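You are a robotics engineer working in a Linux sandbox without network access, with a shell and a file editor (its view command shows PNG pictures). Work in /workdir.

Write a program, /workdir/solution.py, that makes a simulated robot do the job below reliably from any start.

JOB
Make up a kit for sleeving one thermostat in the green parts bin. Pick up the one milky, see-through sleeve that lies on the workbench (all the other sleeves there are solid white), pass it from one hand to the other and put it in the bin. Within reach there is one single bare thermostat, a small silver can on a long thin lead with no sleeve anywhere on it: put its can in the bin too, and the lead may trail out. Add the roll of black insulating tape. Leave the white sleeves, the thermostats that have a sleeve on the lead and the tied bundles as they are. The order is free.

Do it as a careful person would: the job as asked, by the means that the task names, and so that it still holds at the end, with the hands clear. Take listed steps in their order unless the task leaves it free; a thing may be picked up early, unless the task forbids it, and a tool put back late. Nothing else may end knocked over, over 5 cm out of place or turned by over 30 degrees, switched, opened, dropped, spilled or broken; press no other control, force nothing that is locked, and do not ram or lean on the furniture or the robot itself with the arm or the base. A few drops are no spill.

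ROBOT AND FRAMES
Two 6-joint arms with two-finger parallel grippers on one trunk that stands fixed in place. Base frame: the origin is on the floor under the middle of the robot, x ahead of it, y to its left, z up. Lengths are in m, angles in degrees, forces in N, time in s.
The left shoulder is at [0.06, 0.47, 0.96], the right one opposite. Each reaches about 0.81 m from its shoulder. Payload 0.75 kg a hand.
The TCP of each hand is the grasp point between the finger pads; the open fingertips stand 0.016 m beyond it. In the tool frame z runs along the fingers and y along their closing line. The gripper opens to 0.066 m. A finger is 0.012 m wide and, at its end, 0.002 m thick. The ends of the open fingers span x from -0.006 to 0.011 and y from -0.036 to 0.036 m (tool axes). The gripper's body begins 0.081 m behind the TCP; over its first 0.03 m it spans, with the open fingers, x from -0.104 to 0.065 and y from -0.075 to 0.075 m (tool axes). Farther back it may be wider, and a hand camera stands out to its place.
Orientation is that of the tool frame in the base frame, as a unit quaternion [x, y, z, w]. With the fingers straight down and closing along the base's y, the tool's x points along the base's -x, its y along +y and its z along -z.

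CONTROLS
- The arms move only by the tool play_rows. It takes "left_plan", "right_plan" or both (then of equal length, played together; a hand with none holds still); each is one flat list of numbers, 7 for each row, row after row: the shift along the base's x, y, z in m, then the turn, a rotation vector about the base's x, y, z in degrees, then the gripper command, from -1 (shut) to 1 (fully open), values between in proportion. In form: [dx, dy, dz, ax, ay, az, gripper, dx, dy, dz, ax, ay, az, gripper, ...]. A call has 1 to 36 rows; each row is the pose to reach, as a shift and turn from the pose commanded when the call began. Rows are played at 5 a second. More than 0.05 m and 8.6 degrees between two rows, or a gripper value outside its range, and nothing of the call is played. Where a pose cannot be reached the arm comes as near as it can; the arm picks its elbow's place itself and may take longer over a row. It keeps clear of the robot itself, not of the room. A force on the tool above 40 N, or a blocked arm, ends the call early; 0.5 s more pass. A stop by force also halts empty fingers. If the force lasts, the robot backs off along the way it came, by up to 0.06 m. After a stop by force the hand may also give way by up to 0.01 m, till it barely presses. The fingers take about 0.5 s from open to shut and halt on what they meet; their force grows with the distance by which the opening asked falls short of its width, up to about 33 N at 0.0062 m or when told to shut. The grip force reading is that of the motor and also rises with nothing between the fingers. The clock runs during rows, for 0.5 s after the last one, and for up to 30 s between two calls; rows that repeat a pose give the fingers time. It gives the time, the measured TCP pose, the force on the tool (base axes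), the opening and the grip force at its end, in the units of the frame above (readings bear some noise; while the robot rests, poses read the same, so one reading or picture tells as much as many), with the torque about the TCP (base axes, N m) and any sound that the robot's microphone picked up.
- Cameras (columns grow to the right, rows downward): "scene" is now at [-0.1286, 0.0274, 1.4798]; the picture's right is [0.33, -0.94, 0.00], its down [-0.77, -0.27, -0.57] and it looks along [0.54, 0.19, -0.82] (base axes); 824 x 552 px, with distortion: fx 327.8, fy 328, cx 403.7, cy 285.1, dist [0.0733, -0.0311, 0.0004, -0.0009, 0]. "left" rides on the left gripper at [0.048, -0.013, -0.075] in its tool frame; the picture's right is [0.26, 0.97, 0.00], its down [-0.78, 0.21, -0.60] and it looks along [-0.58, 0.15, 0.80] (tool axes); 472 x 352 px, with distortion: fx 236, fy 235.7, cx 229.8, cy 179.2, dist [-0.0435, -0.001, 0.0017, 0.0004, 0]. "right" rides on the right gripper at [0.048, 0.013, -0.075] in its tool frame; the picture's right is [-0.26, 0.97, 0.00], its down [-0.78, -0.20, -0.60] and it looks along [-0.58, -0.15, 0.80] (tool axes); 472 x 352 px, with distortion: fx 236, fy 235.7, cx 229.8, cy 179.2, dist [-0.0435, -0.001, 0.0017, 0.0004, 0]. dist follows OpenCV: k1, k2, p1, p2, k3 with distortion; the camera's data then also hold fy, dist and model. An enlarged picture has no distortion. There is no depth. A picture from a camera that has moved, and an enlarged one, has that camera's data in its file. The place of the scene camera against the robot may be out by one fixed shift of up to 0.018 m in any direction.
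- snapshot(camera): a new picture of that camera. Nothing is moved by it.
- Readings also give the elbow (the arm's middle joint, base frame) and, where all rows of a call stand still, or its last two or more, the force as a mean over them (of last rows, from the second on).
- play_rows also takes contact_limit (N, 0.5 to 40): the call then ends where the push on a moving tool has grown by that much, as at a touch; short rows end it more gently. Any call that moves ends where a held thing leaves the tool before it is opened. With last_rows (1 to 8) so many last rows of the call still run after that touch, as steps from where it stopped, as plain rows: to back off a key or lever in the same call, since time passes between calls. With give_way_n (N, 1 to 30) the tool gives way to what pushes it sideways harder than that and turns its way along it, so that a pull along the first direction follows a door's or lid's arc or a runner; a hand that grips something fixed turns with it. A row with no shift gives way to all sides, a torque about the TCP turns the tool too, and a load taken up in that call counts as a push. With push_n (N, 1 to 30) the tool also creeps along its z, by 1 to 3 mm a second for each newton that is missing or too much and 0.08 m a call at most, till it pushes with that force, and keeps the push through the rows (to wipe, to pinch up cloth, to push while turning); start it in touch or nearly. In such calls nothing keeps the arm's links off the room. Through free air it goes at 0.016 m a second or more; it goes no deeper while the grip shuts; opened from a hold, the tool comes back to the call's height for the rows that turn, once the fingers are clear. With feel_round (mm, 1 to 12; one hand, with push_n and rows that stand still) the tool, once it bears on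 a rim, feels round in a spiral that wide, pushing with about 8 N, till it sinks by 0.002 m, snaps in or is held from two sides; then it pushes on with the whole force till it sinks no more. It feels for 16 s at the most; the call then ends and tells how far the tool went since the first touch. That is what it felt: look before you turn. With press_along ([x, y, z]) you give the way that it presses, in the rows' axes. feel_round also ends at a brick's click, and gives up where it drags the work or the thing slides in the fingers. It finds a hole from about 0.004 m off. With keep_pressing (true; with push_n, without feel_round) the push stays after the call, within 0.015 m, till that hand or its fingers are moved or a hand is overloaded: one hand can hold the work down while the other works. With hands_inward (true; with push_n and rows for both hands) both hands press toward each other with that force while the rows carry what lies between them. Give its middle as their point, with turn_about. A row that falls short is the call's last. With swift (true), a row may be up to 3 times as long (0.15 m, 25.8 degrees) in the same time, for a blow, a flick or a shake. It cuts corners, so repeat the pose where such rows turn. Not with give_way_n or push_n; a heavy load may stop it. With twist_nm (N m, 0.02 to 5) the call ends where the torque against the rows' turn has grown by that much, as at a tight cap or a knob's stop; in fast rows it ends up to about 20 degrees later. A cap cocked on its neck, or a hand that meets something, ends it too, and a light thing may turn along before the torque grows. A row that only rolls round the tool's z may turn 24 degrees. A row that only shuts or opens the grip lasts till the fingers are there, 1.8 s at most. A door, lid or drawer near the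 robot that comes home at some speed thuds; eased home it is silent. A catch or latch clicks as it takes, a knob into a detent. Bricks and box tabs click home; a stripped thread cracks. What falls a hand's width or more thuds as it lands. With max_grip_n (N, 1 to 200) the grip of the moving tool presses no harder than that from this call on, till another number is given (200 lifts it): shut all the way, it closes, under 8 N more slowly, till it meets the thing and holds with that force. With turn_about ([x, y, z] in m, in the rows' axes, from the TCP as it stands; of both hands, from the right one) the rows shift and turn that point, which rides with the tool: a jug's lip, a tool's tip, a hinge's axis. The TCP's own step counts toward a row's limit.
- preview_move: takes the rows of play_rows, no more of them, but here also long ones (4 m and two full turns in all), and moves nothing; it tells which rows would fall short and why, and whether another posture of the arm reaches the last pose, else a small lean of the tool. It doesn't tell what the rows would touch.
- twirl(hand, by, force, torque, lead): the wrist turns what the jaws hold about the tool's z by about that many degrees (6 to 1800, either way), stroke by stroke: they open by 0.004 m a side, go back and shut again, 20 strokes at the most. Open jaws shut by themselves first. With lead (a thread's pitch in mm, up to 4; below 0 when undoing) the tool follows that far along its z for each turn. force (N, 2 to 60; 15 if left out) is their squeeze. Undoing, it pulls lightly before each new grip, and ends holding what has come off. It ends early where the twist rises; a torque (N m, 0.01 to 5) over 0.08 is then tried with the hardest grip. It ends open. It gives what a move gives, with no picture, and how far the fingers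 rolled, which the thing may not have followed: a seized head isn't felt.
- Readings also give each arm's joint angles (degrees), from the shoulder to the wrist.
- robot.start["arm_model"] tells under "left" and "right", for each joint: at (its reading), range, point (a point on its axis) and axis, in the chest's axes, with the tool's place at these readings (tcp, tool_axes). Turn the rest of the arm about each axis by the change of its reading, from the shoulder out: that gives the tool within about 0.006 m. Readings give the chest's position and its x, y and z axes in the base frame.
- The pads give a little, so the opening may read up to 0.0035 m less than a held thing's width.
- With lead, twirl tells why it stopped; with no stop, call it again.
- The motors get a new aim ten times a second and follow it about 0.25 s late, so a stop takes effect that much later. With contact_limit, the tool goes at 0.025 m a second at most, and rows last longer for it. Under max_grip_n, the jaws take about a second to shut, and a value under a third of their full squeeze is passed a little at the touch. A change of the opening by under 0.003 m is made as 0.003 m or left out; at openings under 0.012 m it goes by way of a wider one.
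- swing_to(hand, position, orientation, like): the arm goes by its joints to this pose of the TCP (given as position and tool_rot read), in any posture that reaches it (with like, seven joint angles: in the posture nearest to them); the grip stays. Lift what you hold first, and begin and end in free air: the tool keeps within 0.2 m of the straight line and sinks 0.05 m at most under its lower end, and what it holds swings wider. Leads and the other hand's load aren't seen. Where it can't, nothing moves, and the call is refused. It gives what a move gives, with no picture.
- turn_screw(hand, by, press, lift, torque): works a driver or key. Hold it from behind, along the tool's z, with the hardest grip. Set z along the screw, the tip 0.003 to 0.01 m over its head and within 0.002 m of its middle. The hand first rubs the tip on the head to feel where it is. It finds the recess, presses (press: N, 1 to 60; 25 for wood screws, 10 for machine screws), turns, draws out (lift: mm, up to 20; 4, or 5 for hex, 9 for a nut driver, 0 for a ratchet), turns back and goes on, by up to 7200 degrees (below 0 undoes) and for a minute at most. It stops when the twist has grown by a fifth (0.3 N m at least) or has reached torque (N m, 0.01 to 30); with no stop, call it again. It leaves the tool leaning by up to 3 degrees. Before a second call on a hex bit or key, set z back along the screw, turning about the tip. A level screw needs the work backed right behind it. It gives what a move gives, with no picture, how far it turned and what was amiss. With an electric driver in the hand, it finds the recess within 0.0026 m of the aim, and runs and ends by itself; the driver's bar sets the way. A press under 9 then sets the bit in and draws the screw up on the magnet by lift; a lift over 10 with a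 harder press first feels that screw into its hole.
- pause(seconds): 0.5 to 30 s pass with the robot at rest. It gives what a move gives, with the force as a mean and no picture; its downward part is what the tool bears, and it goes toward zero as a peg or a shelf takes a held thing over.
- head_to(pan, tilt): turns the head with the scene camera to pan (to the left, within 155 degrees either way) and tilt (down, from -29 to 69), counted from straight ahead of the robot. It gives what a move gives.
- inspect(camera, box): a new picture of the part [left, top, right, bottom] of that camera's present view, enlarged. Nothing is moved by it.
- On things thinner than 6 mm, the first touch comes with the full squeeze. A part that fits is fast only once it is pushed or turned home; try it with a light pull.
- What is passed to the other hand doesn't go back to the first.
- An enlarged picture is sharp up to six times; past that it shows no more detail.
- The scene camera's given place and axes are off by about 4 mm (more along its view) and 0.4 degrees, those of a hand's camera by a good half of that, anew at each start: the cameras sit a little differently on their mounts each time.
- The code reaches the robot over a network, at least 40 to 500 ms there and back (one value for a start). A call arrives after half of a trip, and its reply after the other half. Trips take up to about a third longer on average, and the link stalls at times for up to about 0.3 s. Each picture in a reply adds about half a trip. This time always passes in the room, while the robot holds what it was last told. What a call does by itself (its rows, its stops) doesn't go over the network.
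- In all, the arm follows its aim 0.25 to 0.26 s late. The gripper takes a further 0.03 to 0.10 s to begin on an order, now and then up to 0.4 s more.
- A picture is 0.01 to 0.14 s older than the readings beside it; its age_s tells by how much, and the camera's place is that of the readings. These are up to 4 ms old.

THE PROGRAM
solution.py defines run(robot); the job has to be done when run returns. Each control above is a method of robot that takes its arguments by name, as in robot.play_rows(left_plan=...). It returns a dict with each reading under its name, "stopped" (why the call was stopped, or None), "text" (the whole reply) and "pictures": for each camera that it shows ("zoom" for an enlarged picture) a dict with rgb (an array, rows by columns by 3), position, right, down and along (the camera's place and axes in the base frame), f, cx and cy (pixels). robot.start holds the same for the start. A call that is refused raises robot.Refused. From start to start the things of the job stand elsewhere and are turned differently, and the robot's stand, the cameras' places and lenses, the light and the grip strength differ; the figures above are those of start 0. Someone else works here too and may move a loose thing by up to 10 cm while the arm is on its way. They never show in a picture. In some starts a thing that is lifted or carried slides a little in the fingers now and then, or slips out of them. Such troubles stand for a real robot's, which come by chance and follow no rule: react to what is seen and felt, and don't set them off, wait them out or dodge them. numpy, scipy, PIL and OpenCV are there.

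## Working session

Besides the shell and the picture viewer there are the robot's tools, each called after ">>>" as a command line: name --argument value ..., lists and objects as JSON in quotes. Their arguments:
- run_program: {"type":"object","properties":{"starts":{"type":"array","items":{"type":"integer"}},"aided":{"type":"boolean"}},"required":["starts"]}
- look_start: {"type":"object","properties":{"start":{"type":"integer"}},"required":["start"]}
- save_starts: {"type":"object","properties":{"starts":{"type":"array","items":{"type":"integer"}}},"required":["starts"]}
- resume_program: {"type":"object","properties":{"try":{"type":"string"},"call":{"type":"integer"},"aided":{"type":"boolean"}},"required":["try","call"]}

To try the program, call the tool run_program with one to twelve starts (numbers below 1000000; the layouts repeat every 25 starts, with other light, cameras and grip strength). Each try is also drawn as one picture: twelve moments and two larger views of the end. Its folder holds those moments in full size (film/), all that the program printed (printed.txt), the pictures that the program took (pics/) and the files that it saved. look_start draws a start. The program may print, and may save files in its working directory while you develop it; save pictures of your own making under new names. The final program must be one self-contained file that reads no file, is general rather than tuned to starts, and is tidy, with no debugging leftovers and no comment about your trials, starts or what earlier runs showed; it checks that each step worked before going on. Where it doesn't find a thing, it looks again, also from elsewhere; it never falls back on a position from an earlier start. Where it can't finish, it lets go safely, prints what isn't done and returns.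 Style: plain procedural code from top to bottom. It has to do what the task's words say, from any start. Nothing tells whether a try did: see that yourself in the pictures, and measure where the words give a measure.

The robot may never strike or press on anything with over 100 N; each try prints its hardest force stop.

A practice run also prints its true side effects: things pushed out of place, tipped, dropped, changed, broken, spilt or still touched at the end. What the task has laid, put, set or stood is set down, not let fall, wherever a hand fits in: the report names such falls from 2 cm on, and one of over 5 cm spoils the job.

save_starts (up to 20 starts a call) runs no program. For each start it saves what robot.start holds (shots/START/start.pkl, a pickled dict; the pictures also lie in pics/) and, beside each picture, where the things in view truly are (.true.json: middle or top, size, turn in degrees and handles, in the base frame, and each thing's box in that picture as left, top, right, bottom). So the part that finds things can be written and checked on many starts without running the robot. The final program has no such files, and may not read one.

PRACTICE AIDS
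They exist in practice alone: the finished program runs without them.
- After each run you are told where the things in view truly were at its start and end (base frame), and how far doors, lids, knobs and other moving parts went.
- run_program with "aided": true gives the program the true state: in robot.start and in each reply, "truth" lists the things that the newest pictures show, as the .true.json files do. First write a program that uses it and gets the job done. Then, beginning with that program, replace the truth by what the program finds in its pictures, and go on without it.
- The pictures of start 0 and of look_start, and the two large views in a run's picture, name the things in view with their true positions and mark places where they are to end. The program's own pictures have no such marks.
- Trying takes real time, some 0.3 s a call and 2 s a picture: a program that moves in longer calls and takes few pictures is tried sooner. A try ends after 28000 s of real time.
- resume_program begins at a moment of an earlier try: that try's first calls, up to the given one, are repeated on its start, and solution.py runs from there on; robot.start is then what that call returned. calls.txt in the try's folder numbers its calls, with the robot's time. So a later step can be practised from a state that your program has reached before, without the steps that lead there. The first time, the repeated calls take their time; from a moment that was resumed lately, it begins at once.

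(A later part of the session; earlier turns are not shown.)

View /workdir/view/a.png

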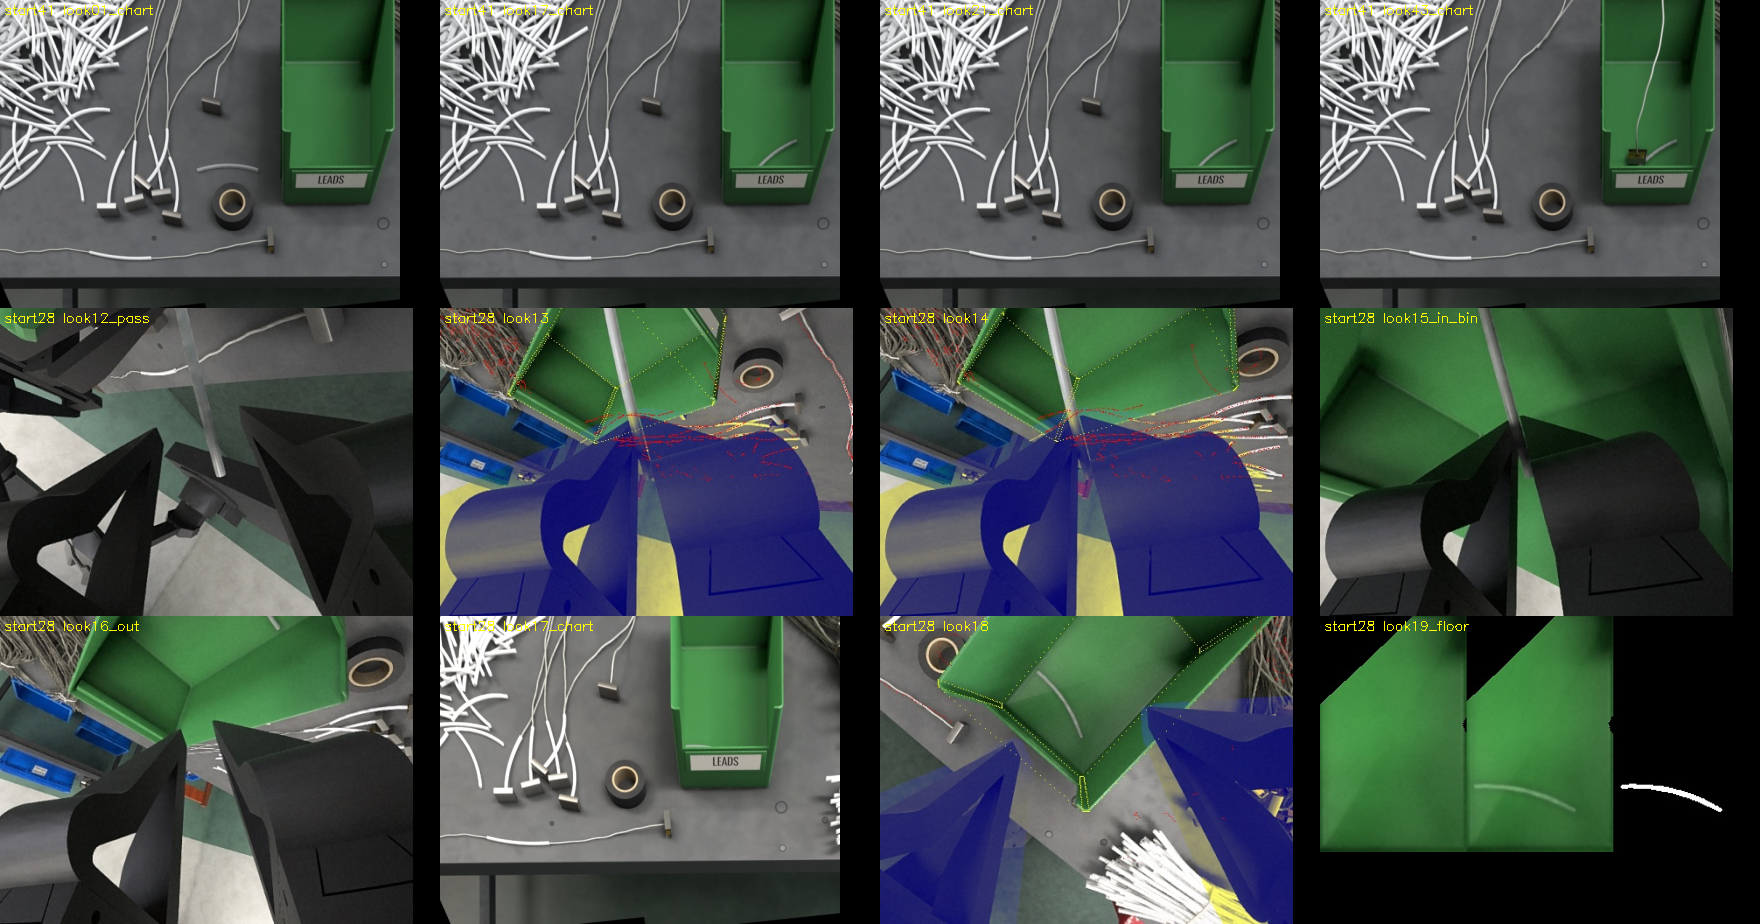

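```bash
cd /workdir && wc -l src/*.py && cat src/a_head.py src/e_arm.py
```

```text
  140 src/a_head.py
  216 src/b_pics.py
  123 src/c_match.py
  256 src/d_find.py
  134 src/e_arm.py
  311 src/f_plan.py
  329 src/g_steps.py
   75 src/z_run.py
 1584 total
"""Make up a sleeving kit in the green parts bin: milky sleeve, bare thermostat, tape.

The head camera gives a map of the bench. Each hand camera is matched to that map,
which tells where the fingers truly are. Things are taken so that they hang below
the fingertips, because the gripper's body is too wide to go deep into the bin.
"""
import cv2
import numpy as np
from scipy.optimize import differential_evolution, least_squares
from scipy.spatial import ConvexHull, cKDTree
from scipy.spatial.transform import Rotation

# The room and the parts (m).
BENCH, BENCH_EDGE = 0.78, 0.345
BIN_LENGTH, BIN_WIDTH, BIN_HEIGHT, BIN_FRONT, BIN_FLOOR = 0.235, 0.15, 0.125, 0.066, 0.004
FLOOR_HALF = np.array([0.1125, 0.07])
TAPE_OUTER, TAPE_CORE, TAPE_INNER, TAPE_HEIGHT = 0.031, 0.019, 0.016, 0.019
SLEEVE_LENGTH, SLEEVE_RADIUS, SLEEVE_BOW = 0.099, 0.0025, 0.006
CAN_SIZE = np.array([0.009, 0.03, 0.018])
# The lead is pinched this far from the can, where it has come down to the bench.
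LEAD_PINCH, LEAD_HEIGHT = 0.105, 0.002
# A can that hangs on it: how its weight bends the lead, and the room that it needs.
CAN_DROOP, CAN_SWING = 1.1, np.array([0.018, 0.018, 0.008])

# The map: a top view whose first cell is its far left corner.
CELL = 0.001
MAP_CORNER = np.array([1.0, 0.55])
MAP_SHAPE = (700, 900)

# The robot.
SIDE = {"left": -1, "right": 1}
SHOULDER = {"left": np.array([0.06, 0.47, 0.96]), "right": np.array([0.06, -0.47, 0.96])}
UPPER_ARM, FOREARM, HAND = np.array([0.06, 0.0, 0.3]), 0.3, 0.1998
TIP = 0.016
FULL_OPENING = 0.066
DOWN = np.diag([-1.0, 1.0, -1.0])
WRIST_TO_TOOL = np.array([[0.0, 0, 1], [0, 1, 0], [-1, 0, 0]])
UP = np.array([0.0, 0.0, 1.0])
WRIST_REACH = 0.592
JOINTS_LOW = np.array([-170, -95, 8, -100, 20, -165])
JOINTS_HIGH = np.array([170, 65, 170, 100, 120, 165])
RIGHT_CAMERA, RIGHT_CLEAR_SIGHT = np.array([0.048, 0.013, -0.075]), np.array([-0.28, -0.075, 0.957])
PARKED = {"left": np.array([0.25, 0.46, 1.1]), "right": np.array([0.25, -0.44, 1.1])}

# Where to look from: the head's pan and tilt, the middles of its enlarged pictures, and for
# each hand some places (from the bin's middle) with the tool's leans and spin.
HEAD_POSES = [(6, 45), (30, 52), (-18, 38)]
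TILE_MIDDLES = [(0.46, 0.27), (0.46, -0.08), (0.74, 0.3), (0.74, -0.09)]
LOOKOUTS = {"left": [([-0.18, 0.18, 0.22], (5, 0, 0)), ([-0.14, 0.14, 0.2], (15, -10, -50)),
                     ([-0.06, 0.22, 0.2], (20, -10, 0)), ([-0.1, 0.24, 0.2], (10, -10, -120))],
            "right": [([-0.22, -0.1, 0.27], (12, 12, 30)), ([-0.16, 0.03, 0.23], (15, 28, 70)),
                      ([-0.17, -0.05, 0.22], (5, 15, 130))]}
MOST_TRIES = 6

# Finger openings (m): to go round each thing, and by how much more to let go.
SLEEVE_OPENING, PASS_OPENING, TAPE_OPENING, LEAD_OPENING, RELEASE = 0.02, 0.04, 0.035, 0.024, 0.01
# Shut fingers touch at their tips only: the gap behind them widens by this much for each metre.
FINGER_TAPER = 0.2

# Bounds for poses in the bin: the place in its frame, and the leans ahead and to the left.
PLACINGS = [(-0.1, 0.06), (-0.05, 0.05), (0.01, 0.14), (0, 68), (-35, 35)]
# Planned poses are of use where their cost is under this.
FEASIBLE = 0.2
# A grasp is begun from so far back along the fingers, and a thing that is let go is left by so far (m).
HOVER, WITHDRAWAL = 0.08, 0.025
# A thing that yields is set down so much lower than where it should touch (m).
GIVE = 0.009

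# How far a hand may be from where it is read: six joint offsets, a shift and a turn.
FIRST_DOUBT = np.array([1, 1, 1, 3, 3, 3, 0.012, 0.012, 0.007, 0.7, 0.7, 0.7])
DOUBT_PER_LOOK = np.array([0.1, 0.1, 0.1, 0.3, 0.3, 0.3, 0.002, 0.002, 0.0015, 0.5, 0.5, 0.5])


# ---------------------------------------------------------------- geometry

def turn(vector):
    """Rotation matrix (or matrices) of a rotation vector in degrees."""
    return Rotation.from_rotvec(vector, degrees=True).as_matrix()


def turn_vector(matrix):
    return Rotation.from_matrix(matrix).as_rotvec(degrees=True)


def unit(vector):
    return vector / np.maximum(np.linalg.norm(vector, axis=-1, keepdims=True), 1e-12)


def corners(xs, ys, zs):
    return [[x, y, z] for x in xs for y in ys for z in zs]


def nudged(pose, change, pivot=None):
    """A pose (place, axes) shifted by change[:3] and turned by change[3:], about itself or a pivot."""
    rotation, pivot = turn(change[3:]), pose[0] if pivot is None else pivot
    return pivot + change[:3] + rotation @ (pose[0] - pivot), rotation @ pose[1]


def change_between(pose, other):
    return np.concatenate([other[0] - pose[0], turn_vector(other[1] @ pose[1].T)])


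def forward(hand, joints):
    """Tool pose for six joint angles."""
    side = SIDE[hand]
    waist, shoulder, elbow, roll, pitch, spin = joints
    axes = turn([0, 0, side * waist]) @ turn([0, shoulder, 0])
    place = SHOULDER[hand] + axes @ UPPER_ARM
    axes = axes @ turn([0, elbow - 90, 0])
    place = place + FOREARM * axes[:, 0]
    axes = axes @ turn([side * roll, 0, 0]) @ turn([0, pitch, 0]) @ turn([side * spin, 0, 0])
    return place + HAND * axes[:, 0], axes @ WRIST_TO_TOOL


def inverse(hand, place, axes):
    """Elbow-up joint angles for one tool pose or a stack of them."""
    wrist = place - HAND * axes[..., 2] - SHOULDER[hand]
    waist = np.arctan2(wrist[..., 1], wrist[..., 0])
    out, rise = np.hypot(wrist[..., 0], wrist[..., 1]), wrist[..., 2]
    span, upper = np.hypot(out, rise), np.linalg.norm(UPPER_ARM)
    lift = np.arctan2(rise, out) + np.arccos(
        np.clip((upper ** 2 + span ** 2 - FOREARM ** 2) / (2 * upper * span), -1, 1))
    slope = -np.arctan2(rise - upper * np.sin(lift), out - upper * np.cos(lift))
    shoulder = np.pi / 2 - lift - np.arctan2(UPPER_ARM[0], UPPER_ARM[2])
    forearm = Rotation.from_euler("ZY", np.stack([waist, slope], -1)).as_matrix()
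    bend = np.swapaxes(forearm, -1, -2) @ axes @ WRIST_TO_TOOL.T
    roll = np.arctan2(bend[..., 1, 0], -bend[..., 2, 0])
    pitch = np.arccos(np.clip(bend[..., 0, 0], -1, 1))
    spin = np.arctan2(bend[..., 0, 1], bend[..., 0, 2])
    side = SIDE[hand]
    return np.degrees(np.stack([side * waist, shoulder, slope + np.pi / 2 - shoulder,
                                side * roll, pitch, side * spin], -1))


def finger_corners(opening, side):
    inner = opening / 2
    return np.array(corners([-0.004, 0.008], [side * inner, side * (inner + 0.003)], [TIP])
                    + corners([-0.028, 0.028], [side * (inner + 0.002), side * (inner + 0.028)], [-0.048])
                    + corners([-0.021, 0.021], [side * (inner + 0.002), side * (inner + 0.028)], [-0.077]))



# ---------------------------------------------------------------- moving the arms

def read_pose(job, hand):
    reading = job["reading"]
    return np.array(reading[hand + "_position"]), Rotation.from_quat(reading[hand + "_tool_rot"]).as_matrix()


def opening_of(job, hand):
    return job["reading"][hand + "_opening"]


def holds(job, hand):
    """Whether the hand has its load. A lead is too thin to show in the opening."""
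    load = job[hand]["load"]
    return load is not None and (load["dangles"] or opening_of(job, hand) > 0.0006)


def true_pose(hand, error, joints):
    """Where on the map the tool is when its joints read so."""
    return nudged(forward(hand, joints + error[:6]), error[6:])


def tool_now(job, hand):
    return true_pose(hand, job[hand]["error"], inverse(hand, *read_pose(job, hand)))


def joints_for(job, hand, place, axes):
    """The joint readings at which the tool has this pose on the map."""
    error = job[hand]["error"]
    return inverse(hand, place - error[6:9], turn(-error[9:]) @ axes) - error[:6]


def command_for(hand, joints, way):
    """The pose to command so that the soft joints, moving this way, come to rest at these angles."""
    place, axes = forward(hand, joints)
    out = np.linalg.norm((place - HAND * axes[:, 2] - SHOULDER[hand])[:2]) / 0.55
    friction = np.array([0.15, 0.47 + 0.7 * out, 0.4, 0.12, 0.2, 0.17])
    sag = np.array([0, 1.72 * out, 0.28, 0, 0.15 * np.hypot(axes[0, 2], axes[1, 2]), 0])
    return forward(hand, joints + way * friction - sag)


def take_bearings(job, hand):
    """Start the arm's bookkeeping afresh from where it rests."""
    joints = inverse(hand, *read_pose(job, hand))
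    job[hand].update(joints=joints, way=np.zeros(6), trim=np.zeros(6), command=command_for(hand, joints, np.zeros(6)))


def track_through(hand, stops, step):
    """Joint angles at small steps (m, and as many times 200 degrees) through these stops."""
    track = []
    for start, end in zip(stops, stops[1:]):
        poses = [forward(hand, joints) for joints in np.linspace(start, end, 9)]
        longest = max(max(np.linalg.norm(b[0] - a[0]), np.linalg.norm(turn_vector(b[1] @ a[1].T)) / 200)
                      for a, b in zip(poses, poses[1:]))
        track += list(np.linspace(start, end, int(8 * longest / step) + 2)[1:])
    return track


def move(job, routes, step=0.022, touching=False):
    """Take each hand through its list of joint angles and let it settle; False if it was stopped."""
    tracks = {hand: track_through(hand, [job[hand]["joints"], *route], step) for hand, route in routes.items()}
    count = max(len(track) for track in tracks.values()) + 3
    for first in range(0, count, 36):
        plans = {}
        for hand, track in tracks.items():
            arm, rows = job[hand], []
            origin = arm["command"]
            for row in range(first, min(first + 36, count)):
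                joints = track[min(row, len(track) - 1)]
                change = joints - arm["joints"]
                arm.update(joints=joints, way=np.where(np.abs(change) > 0.03, np.sign(change), arm["way"]))
                change = change_between(arm["command"], nudged(command_for(hand, joints, arm["way"]), arm["trim"]))
                size = max(1, np.linalg.norm(change[:3]) / 0.045, np.linalg.norm(change[3:]) / 8)
                arm["command"] = nudged(arm["command"], change / size)
                rows += [*change_between(origin, arm["command"]), arm["grip"]]
            plans[hand + "_plan"] = [float(value) for value in rows]
        job["reading"] = job["robot"].play_rows(**plans)
        if job["reading"]["stopped"]:
            print("STOPPED", job["reading"]["stopped"], job["reading"]["clock"])  # DEV
            for hand in tracks:
                take_bearings(job, hand)
            return False
    for hand in tracks:
        wanted, got = forward(hand, job[hand]["joints"]), read_pose(job, hand)
        note("move", hand, job["reading"]["clock"], (got[0] - wanted[0]) * 1000, turn_vector(got[1] @ wanted[1].T), opening_of(job, hand), touching, "F %.0f" % np.linalg.norm(job["reading"][hand + "_ft_force"]))  # DEV
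        if not touching:
            job[hand]["trim"] += 0.6 * change_between(got, wanted)
    return True


def move_to(job, hand, *poses, step=0.022, touching=False):
    return move(job, {hand: [joints_for(job, hand, *pose) for pose in poses]}, step, touching)


def set_grip(job, hand, opening):
    """Open or shut the fingers, and give the opening that they come to."""
    job[hand]["grip"] = float(np.clip(2 * opening / FULL_OPENING - 1, -1, 1))
    job["reading"] = job["robot"].play_rows(**{hand + "_plan": ([0.0] * 6 + [job[hand]["grip"]]) * 3})
    note("grip", hand, job["reading"]["clock"], opening, opening_of(job, hand), job["reading"][hand + "_grip_force"], job["reading"]["stopped"])  # DEV
    return opening_of(job, hand)


def look(job, hand):
    """Take the hand's picture and correct the hand's place by it. Returns the view, placed on the map."""
    arm = job[hand]
    given = as_view(job["robot"].snapshot(camera=hand)["pictures"][hand])
    read = read_pose(job, hand)
    joints = inverse(hand, *read)

    def placed():
        tool = true_pose(hand, arm["error"], joints)
        rotation = tool[1] @ read[1].T
        view = dict(given, place=tool[0] + rotation @ (given["place"] - read[0]), axes=rotation @ given["axes"])
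        return tool, dict(view, usable=clear_of_fingers(view, tool, opening_of(job, hand)))

    tool, view = placed()
    slope = np.column_stack([change_between(tool, true_pose(hand, arm["error"] + step, joints))
                             for step in np.eye(12) * 0.001]) * 1000
    arm["doubt"] = arm["doubt"] + np.diag(DOUBT_PER_LOOK ** 2)
    doubt = slope @ arm["doubt"] @ slope.T
    change, doubt_left, lines, rim = match_to_map(view, tool[0], job["chart"], doubt)
    fits, misfits = lines.sum() + rim.sum(), np.sum(~lines) + np.sum(~rim)
    bin_amiss = np.sum(~rim) > 20 + 0.25 * len(rim)
    matched = not bin_amiss and (rim.sum() > min(80, 25 + 10 * np.sum(~rim)) or fits > max(60, 0.8 * misfits))
    if matched:
        gain = arm["doubt"] @ slope.T @ np.linalg.inv(doubt)
        arm["error"] = arm["error"] + gain @ change
        arm["error"][6:] += change_between(true_pose(hand, arm["error"], joints), nudged(tool, change))
        arm["doubt"] = arm["doubt"] - gain @ (doubt - doubt_left) @ gain.T
    note("look", hand, matched, change[:3] * 1000, change[3:], np.sqrt(np.diag(doubt_left))[:3] * 1000, f"{lines.sum()}/{len(lines)} {rim.sum()}/{len(rim)}")  # DEV
    keep_view(job, hand, placed())  # DEV
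    return dict(placed()[1], matched=matched, bin_amiss=bin_amiss)
```

```bash
cd /workdir && cat src/g_steps.py src/z_run.py
```

```text
# ---------------------------------------------------------------- looking over the bench

def zoom_on(job, point, focal=1700):
    """An enlarged picture of the head camera round a point."""
    overview = job["overview"]
    half = np.array(overview["rgb"].shape[1::-1]) * overview["focal"][0] / focal / 2
    middle = np.clip(project(overview, point), half, overview["rgb"].shape[1::-1] - half)
    box = [int(n) for n in (*(middle - half), *(middle + half))]
    return as_view(job["robot"].inspect(camera="scene", box=box)["pictures"]["zoom"])


def park(job, hands=("left", "right")):
    """Take the hands up and out to the sides, clear of the work and of the head camera's view."""
    for step in (0.028, 0.014, 0.014):
        routes = {}
        for hand in hands:
            now = true_pose(hand, job[hand]["error"], job[hand]["joints"])
            if np.linalg.norm(now[0] - PARKED[hand]) > 0.05:
                rises = np.arange(0.04, BENCH + 0.26 - now[0][2], 0.04)
                routes[hand] = [joints_for(job, hand, *raised(job, hand, now, rise)) for rise in rises]
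                routes[hand].append(inverse(hand, PARKED[hand], DOWN))
        if not routes or move(job, routes, step):
            return True
    return False


def survey(job, head_poses=HEAD_POSES):
    """Map the bench with the hands out of the way; False if the bin isn't seen from any head pose."""
    trailing = [hand for hand in SIDE if holds(job, hand) and job[hand]["load"]["dangles"]]
    for hand in trailing:
        travel(job, hand, raised(job, hand, job[hand]["rest"], LEAD_PINCH + 0.03))
    park(job, [hand for hand in SIDE if hand not in trailing])
    for pan, tilt in head_poses:
        if job["head"] != (pan, tilt):
            job["reading"], job["head"] = job["robot"].head_to(pan=pan, tilt=tilt), (pan, tilt)
            job["overview"] = as_view(job["robot"].snapshot(camera="scene")["pictures"]["scene"])
        tiles = [zoom_on(job, np.array([x, y, BENCH])) for x, y in TILE_MIDDLES]
        chart = make_chart(stitch(tiles), job["chart"] and job["chart"]["lift"])
        if chart is not None:
            job["chart"] = chart
            keep_chart(job)  # DEV
            return True
    return False


def look_from(job, hand, offset, angles):
    """The hand's view from a place beside the bin, given with the tool's leans and spin."""
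    set_grip(job, hand, FULL_OPENING)
    travel(job, hand, (job["chart"]["bin"][0] + offset, leaning(*np.array(angles, float))))
    return look(job, hand)


def calibrate(job, hand):
    """Find out where a hand truly is; True if two of its pictures fit the map."""
    fitted = 0
    for offset, angles in LOOKOUTS[hand]:
        fitted += look_from(job, hand, offset, angles)["matched"]
        if fitted == 2:
            break
    return fitted == 2


def locate(job, finder):
    """What a finder makes of the map, or failing that of other views; None if it finds nothing."""
    found = finder(job["chart"])
    for head_pose in HEAD_POSES[1:] + HEAD_POSES[:1]:
        if found is None and survey(job, [head_pose]):
            found = finder(job["chart"])
    for hand in SIDE:
        if found is None:
            for offset, angles in LOOKOUTS[hand]:
                view = look_from(job, hand, offset, angles)
                found = finder(describe(view, job["chart"]["bin"], [job["chart"]])) if view["matched"] else None
                note("locate", finder.__name__, hand, found is not None)  # DEV
                if found is not None:
                    break
            park(job, [hand])
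    return found


def peep(job):
    """The picture of the bin's floor as the right hand sees it from above, always from the same pose."""
    if job["peep"] is None or np.linalg.norm(job["peep"]["bin"] - job["chart"]["bin"][0]) > 0.01:
        job["peep"] = {"bin": job["chart"]["bin"][0], "pose": plan_peep(job)}
    park(job, ["left"])
    set_grip(job, "right", FULL_OPENING)
    travel(job, "right", job["peep"]["pose"])
    return floor_picture(look(job, "right"), job["chart"]["bin"])


# ---------------------------------------------------------------- taking, passing and setting down

def let_go(job, hand, opening):
    set_grip(job, hand, opening)
    job[hand]["load"] = None


def climb(job, hand, poses):
    """Go up through those of these poses that lie above the hand, and go on after a stop."""
    for _ in range(5):
        above = [pose for pose in poses[:-1] if pose[0][2] > tool_now(job, hand)[0][2] + 0.002]
        if move_to(job, hand, *above, poses[-1], step=0.01):
            break


def withdraw(job, hand, pose, rise):
    """Draw the open fingers out from under what they have let go, and only then lift them."""
    way_out = [raised(job, hand, backed(pose, WITHDRAWAL), part) for part in np.linspace(0.008, rise, 5)]
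    climb(job, hand, [raised(job, hand, pose, 0.006), *way_out])


def take(job, hand, grasp, opening, points, still_there, pivots=False, tail=None):
    """Go down to a grasp if its thing is still there, grip and lift; True if the hand then holds it.

    For a sleeve or a lead the fingertips are pressed lightly on the bench.
    """
    press = 0.004 if pivots or tail is not None else 0.0
    park(job, [other for other in SIDE if other != hand])
    set_grip(job, hand, opening)
    for distance in (HOVER, 0.04):
        if not travel(job, hand, backed(grasp, distance)):
            return False
        view = look(job, hand)
        if not (view["matched"] and still_there(view)):
            return False
    if not move_to(job, hand, backed(grasp, 0.02), (grasp[0] - press * UP, grasp[1]), step=0.008, touching=True):
        return False
    gripped = grasp[0] + (tool_now(job, hand)[0] - grasp[0]) * [1, 1, 0 if press else 1], grasp[1]
    keep_raw(job, hand, "at_grasp")  # DEV
    set_grip(job, hand, 0)
    job[hand].update(load=make_load(points, gripped, pivots, tail), rest=grasp)
    if not holds(job, hand):
        let_go(job, hand, opening)
    move_to(job, hand, raised(job, hand, grasp, 0.05 if tail is None else LEAD_PINCH + 0.03), step=0.012)
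    return holds(job, hand)


def come_over_bin(job, hand, pose, bin_stayed):
    """Bring the load to a pose over the bin, looking on the way; True if the bin is where the map has it."""
    seen = bin_stayed
    for station in ((pose[0] + [-0.06, 0, 0.015], pose[1]), pose):
        if not (travel(job, hand, station) and holds(job, hand)):
            return False
        view = look(job, hand)
        seen = (seen or view["matched"]) and not view["bin_amiss"]
    return seen


def set_down(job, hand):
    """Put what the hand holds in the bin; True if it was let go there."""
    arm, bin_stayed = job[hand], False
    for _ in range(4):
        plan = holds(job, hand) and plan_placing(job, hand, arm["load"], opening_of(job, hand), arm["joints"])
        if not plan:
            break
        rise = BENCH + BIN_HEIGHT + 0.02 - load_points(arm["load"], plan[0])[:, 2].min()
        way_in = [raised(job, hand, plan[0], part) for part in np.linspace(rise, 0, 6)]
        if not come_over_bin(job, hand, way_in[0], bin_stayed):
            before = job["chart"]["bin"][0]
            bin_stayed = survey(job) and np.linalg.norm(job["chart"]["bin"][0] - before) < 0.003
        elif move_to(job, hand, *way_in, step=0.012, touching=True) and holds(job, hand):
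            keep_raw(job, hand, "in_bin")  # DEV
            let_go(job, hand, opening_of(job, hand) + RELEASE + 0.002)
            withdraw(job, hand, plan[0], rise - 0.02)
            keep_raw(job, hand, "out")  # DEV
            return True
        else:
            climb(job, hand, way_in[::-1])
    return False


def lay_down(job, hand):
    """Put what the hand holds down on the bench, at its pose of rest."""
    rest = job[hand]["rest"]
    travel(job, hand, raised(job, hand, rest, 0.05))
    if holds(job, hand):
        move_to(job, hand, rest, step=0.008, touching=True)
        let_go(job, hand, opening_of(job, hand) + RELEASE + 0.005)
        withdraw(job, hand, rest, 0.03)


def grip_sleeve(job, goal):
    """Shut the right hand on the offered sleeve, at the depth where the fingers' taper holds it well."""
    depth, spare_depths = 0.0, [-0.009, 0.009]
    for _ in range(4):
        if not (move_to(job, "right", backed(goal, -depth), step=0.01) and holds(job, "left")):
            return False
        keep_raw(job, "right", "pass")  # DEV
        opening = set_grip(job, "right", 0)
        if opening > 0.0015:
            return True
        set_grip(job, "right", PASS_OPENING)
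        if opening > 0.0003:
            depth -= (0.0025 - opening) / FINGER_TAPER
        elif spare_depths:
            depth = spare_depths.pop(0)
        else:
            break
    return False


def pass_over(job):
    """Hand the sleeve from the left to the right; True if the right hand then holds it."""
    poses = plan_pass(job, job["left"]["load"]["points"])
    if poses is None or not (travel(job, "left", poses["left"]) and holds(job, "left")):
        return False
    look(job, "left")
    sleeve = load_points(job["left"]["load"], tool_now(job, "left"))
    goal = nudged(poses["right"], change_between(poses["left"], tool_now(job, "left")), poses["left"][0])
    set_grip(job, "right", PASS_OPENING)
    if not (travel(job, "right", backed(goal, 0.06)) and holds(job, "left")):
        return False
    look(job, "right")
    if not (move_to(job, "right", backed(goal, 0.02), step=0.01) and grip_sleeve(job, goal)):
        move_to(job, "right", backed(goal, 0.06), step=0.012)
        park(job, ["right"])
        return False
    lowest = np.vstack([sleeve, carried(hand_shape("right", PASS_OPENING), *goal)])[:, 2].min()
    job["right"].update(load=make_load(sleeve, goal, pivots=True), rest=(goal[0] + (BENCH + 0.01 - lowest) * UP, goal[1]))
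    let_go(job, "left", PASS_OPENING)
    move_to(job, "left", backed(poses["left"], 0.06), step=0.012)
    job["passed"] |= holds(job, "right")
    park(job, ["left"])
    return holds(job, "right")


def best_taker(job, options, opening, width, points, clutter, height, most_lean):
    """Of several (hand, spots, closing lines), the hand and grasp that serve best for setting down."""
    plans = []
    for hand, spots, closings in options:
        found = choose_grasp(job, hand, spots, closings, height, opening, clutter, most_lean)
        placing = found and plan_placing(job, hand, make_load(points, found[0]), width, joints_for(job, hand, *found[0]))
        if placing:
            plans.append((found[1] + placing[1], len(plans), hand, found[0]))
    return min(plans)[2:] if plans else (None, None)


def fetch_sleeve(job, sleeve):
    """Take the sleeve near one end, pass it over and set it down. Once passed, it is the right hand's."""
    ends = np.array([5, 5, 35, 35])
    closings = np.cross(UP, unit(sleeve[ends + 2] - sleeve[ends - 2])) * np.array([[1], [-1], [1], [-1]])
    clutter = clutter_map(job, sleeve, 0.005)

    def still_there(view):
        evidence, in_sight = line_evidence(view, sleeve)
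        goes_on = np.prod(line_evidence(view, beyond_ends(sleeve)), 0).max(1).reshape(2, 5).min(1)
        note("sleeve evidence", in_sight.sum(), evidence[in_sight].mean(), np.mean(evidence[in_sight] < 0.25), goes_on)  # DEV
        return np.sum(evidence[in_sight] < 0.25) <= 0.3 * in_sight.sum() and goes_on.max() < 0.3

    for hand in ("right", "left") if job["passed"] else ("left",):
        found = choose_grasp(job, hand, sleeve[ends], closings, 0.0, SLEEVE_OPENING, clutter, 44)
        if found is not None:
            return (take(job, hand, found[0], SLEEVE_OPENING, sleeve, still_there, pivots=True)
                    and (hand == "right" or pass_over(job)) and set_down(job, "right"))
    return False


def fetch_tape(job, top):
    """Take the roll by its wall and set it down."""
    outward = np.column_stack([circle(36), np.zeros(36)])
    points = top + np.vstack([TAPE_OUTER * outward[::3], TAPE_OUTER * outward[::3] - TAPE_HEIGHT * UP])
    sight = top - job["chart"]["view"]["place"]
    clutter = clutter_map(job, [top, top - sight * TAPE_HEIGHT / sight[2]], TAPE_OUTER + 0.004)
    spots = top + 0.0215 * outward - 0.006 * UP
    hand, grasp = best_taker(job, [(hand, spots, flip * outward) for hand in SIDE for flip in (1, -1)],
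                             TAPE_OPENING, TAPE_OUTER - TAPE_INNER, points, clutter, 0.005, 24)

    def still_there(view):
        seen = find_tape(dict(job["chart"], view=view))
        note("tape seen", None if seen is None else (seen - top) * 1000)  # DEV
        return seen is not None and np.linalg.norm(seen - top) < 0.005

    return (hand is not None and take(job, hand, grasp, TAPE_OPENING, points, still_there)
            and set_down(job, hand))


def can_shows(view, thermostat, least=0.35):
    middle, axes = thermostat[:2]
    share, seen, *_ = fit_can(view, middle, axes[:, 0], 0.004)
    note("can seen", share, (seen - middle) * 1000)  # DEV
    return share > least


def fetch_thermostat(job, thermostat):
    """Carry the thermostat by its lead, on which the can hangs down to the bin's floor.

    Where the lead is too far or among others, draw the can to a better place instead.
    """
    middle, axes, size, lead = thermostat
    can = middle + np.array(corners(*np.outer(size, [-0.5, 0.5]))) @ axes.T
    eye = job["chart"]["view"]["place"]
    clutter = clutter_map(job, np.vstack([on_plane(eye, can - eye, BENCH), can]), 0.009, lead)
    line = on_plane(eye, lead - eye, BENCH + LEAD_HEIGHT)
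    index = max(np.argmax(np.linalg.norm(line - middle, axis=1) > LEAD_PINCH), 8)
    pinch, closing = line[index], np.cross(UP, unit(line[index + 8] - line[index - 8]))
    heading = np.cross(closing, UP)
    sweep = np.array(corners(np.arange(-8, 9, 2), np.arange(-14, 15, 2), [0])) * CELL @ [heading, closing, UP]
    free = sample(clutter, place_cell(pinch + sweep)).max() == 0
    found = free and choose_grasp(job, "left", pinch[None], closing[None], 0.0, LEAD_OPENING, clutter, 24)
    if found:
        straight, tail = pinch[None] - LEAD_PINCH * heading, pinch + 0.4 * heading + 0.2 * UP
        return (take(job, "left", found[0], LEAD_OPENING, straight, lambda view: lead_shows(view, line, index), tail=tail)
                and lifted(job, thermostat) and set_down(job, "left"))
    opening = size[1] + 0.02
    found = choose_grasp(job, "left", np.array([middle] * 2), np.outer([1, -1], axes[:, 1]), 0.004, opening, clutter, 52)
    rest = found and plan_drawing(job, found[0], hand_shape("left", opening), thermostat, clutter)
    if rest and take(job, "left", found[0], opening, can, lambda view: can_shows(view, thermostat)):
        job["left"]["rest"] = rest
        lay_down(job, "left")
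    return False


def lead_shows(view, line, index):
    """Whether a hand's picture shows the lead within a few millimetres of where it is to be pinched."""
    part = line[max(index - 30, 0):index + 10:2]
    across = np.cross(UP, unit(part[-1] - part[0]))
    evidence, in_sight = line_evidence(view, part[:, None] + np.outer(np.linspace(-0.005, 0.005, 11), across))
    note("lead evidence", in_sight[:, 5].sum(), (evidence * in_sight).max(1))  # DEV
    return np.sum((evidence * in_sight).max(1) > 0.25) >= 0.7 * in_sight.all(1).sum()


def lifted(job, thermostat):
    """Whether the can has left its place, as the head camera sees it; if not, the hand opens."""
    view = zoom_on(job, thermostat[0])
    if can_shows(dict(view, place=view["place"] + job["chart"]["lift"] * UP), thermostat, least=0.45):
        let_go(job, "left", LEAD_OPENING)
    return holds(job, "left")


# ---------------------------------------------------------------- the job

# Each thing's finder and fetcher, its height (m), and the least breadth (m) and area (m2) that it shows
# in the bin. The sleeve comes first, while the hand has the most room to set it down; the thermostat
# last, so that nothing has to be set down beside its trailing lead.
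KIT = {"milky sleeve": (find_sleeve, fetch_sleeve, 2 * SLEEVE_RADIUS, 0.003, 0.00008),
       "tape": (find_tape, fetch_tape, TAPE_HEIGHT, 0.007, 0.0008),
       "bare thermostat": (find_thermostat, fetch_thermostat, CAN_SIZE[2], 0.008, 0.00008)}


def new_job(robot):
    job = {"robot": robot, "reading": robot.start, "head": None, "overview": None, "chart": None, "peep": None, "floor": None,
           "contents": np.zeros(np.ceil(2 * FLOOR_HALF / CELL).astype(int)), "passed": False, "done": []}
    for hand in SIDE:
        job[hand] = {"grip": 1.0, "load": None, "rest": None,
                     "error": np.zeros(12), "doubt": np.diag(FIRST_DOUBT ** 2)}
        take_bearings(job, hand)
    return job


def empty_hands(job):
    for hand in SIDE:
        if holds(job, hand):
            lay_down(job, hand)
        job[hand]["load"] = None


def add_to_kit(job, name):
    """Fetch a thing, anew after a mishap; True once it has left the bench and shows in the bin."""
    finder, fetch, height, breadth, least_area = KIT[name]
    for attempt in range(MOST_TRIES):
        note("=====", name, attempt, job["reading"]["clock"])  # DEV
        found = locate(job, finder)
        fetched = found is not None and fetch(job, found)
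        empty_hands(job)
        mapped = survey(job)
        if fetched or not mapped or finder(job["chart"]) is None:
            before, job["floor"] = job["floor"], peep(job)
            covered = newly_covered(before, job["floor"], breadth)
            note("area", covered.sum(), fetched)  # DEV
            if covered.sum() * CELL ** 2 > least_area:
                job["contents"] = np.maximum(job["contents"], height * cv2.dilate(covered, disc(21)))
                print(name[-4:], attempt + 1, round(job["reading"]["clock"]), end=" | ")  # DEV
                return True
        if found is None or not mapped:
            break
    return False


def make_up_kit(job):
    """Fetch one thing after the other, and then once more what is still missing."""
    if survey(job) and calibrate(job, "left") and park(job) and calibrate(job, "right"):
        job["floor"] = peep(job)
        for name in [*KIT, *KIT]:
            if name not in job["done"] and add_to_kit(job, name):
                job["done"].append(name)


def run(robot):
    job = new_job(robot)
    try:
        make_up_kit(job)
    except robot.Refused as refusal:
        print("The robot refused a call:", refusal)
        for hand in SIDE:
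            take_bearings(job, hand)
    empty_hands(job)
    park(job)
    for name in KIT:
        if name not in job["done"]:
            print(f"Not done: the {name} isn't known to be in the bin.")
    if not job["passed"]:
        print("Not done: the sleeve wasn't passed from one hand to the other.")
```

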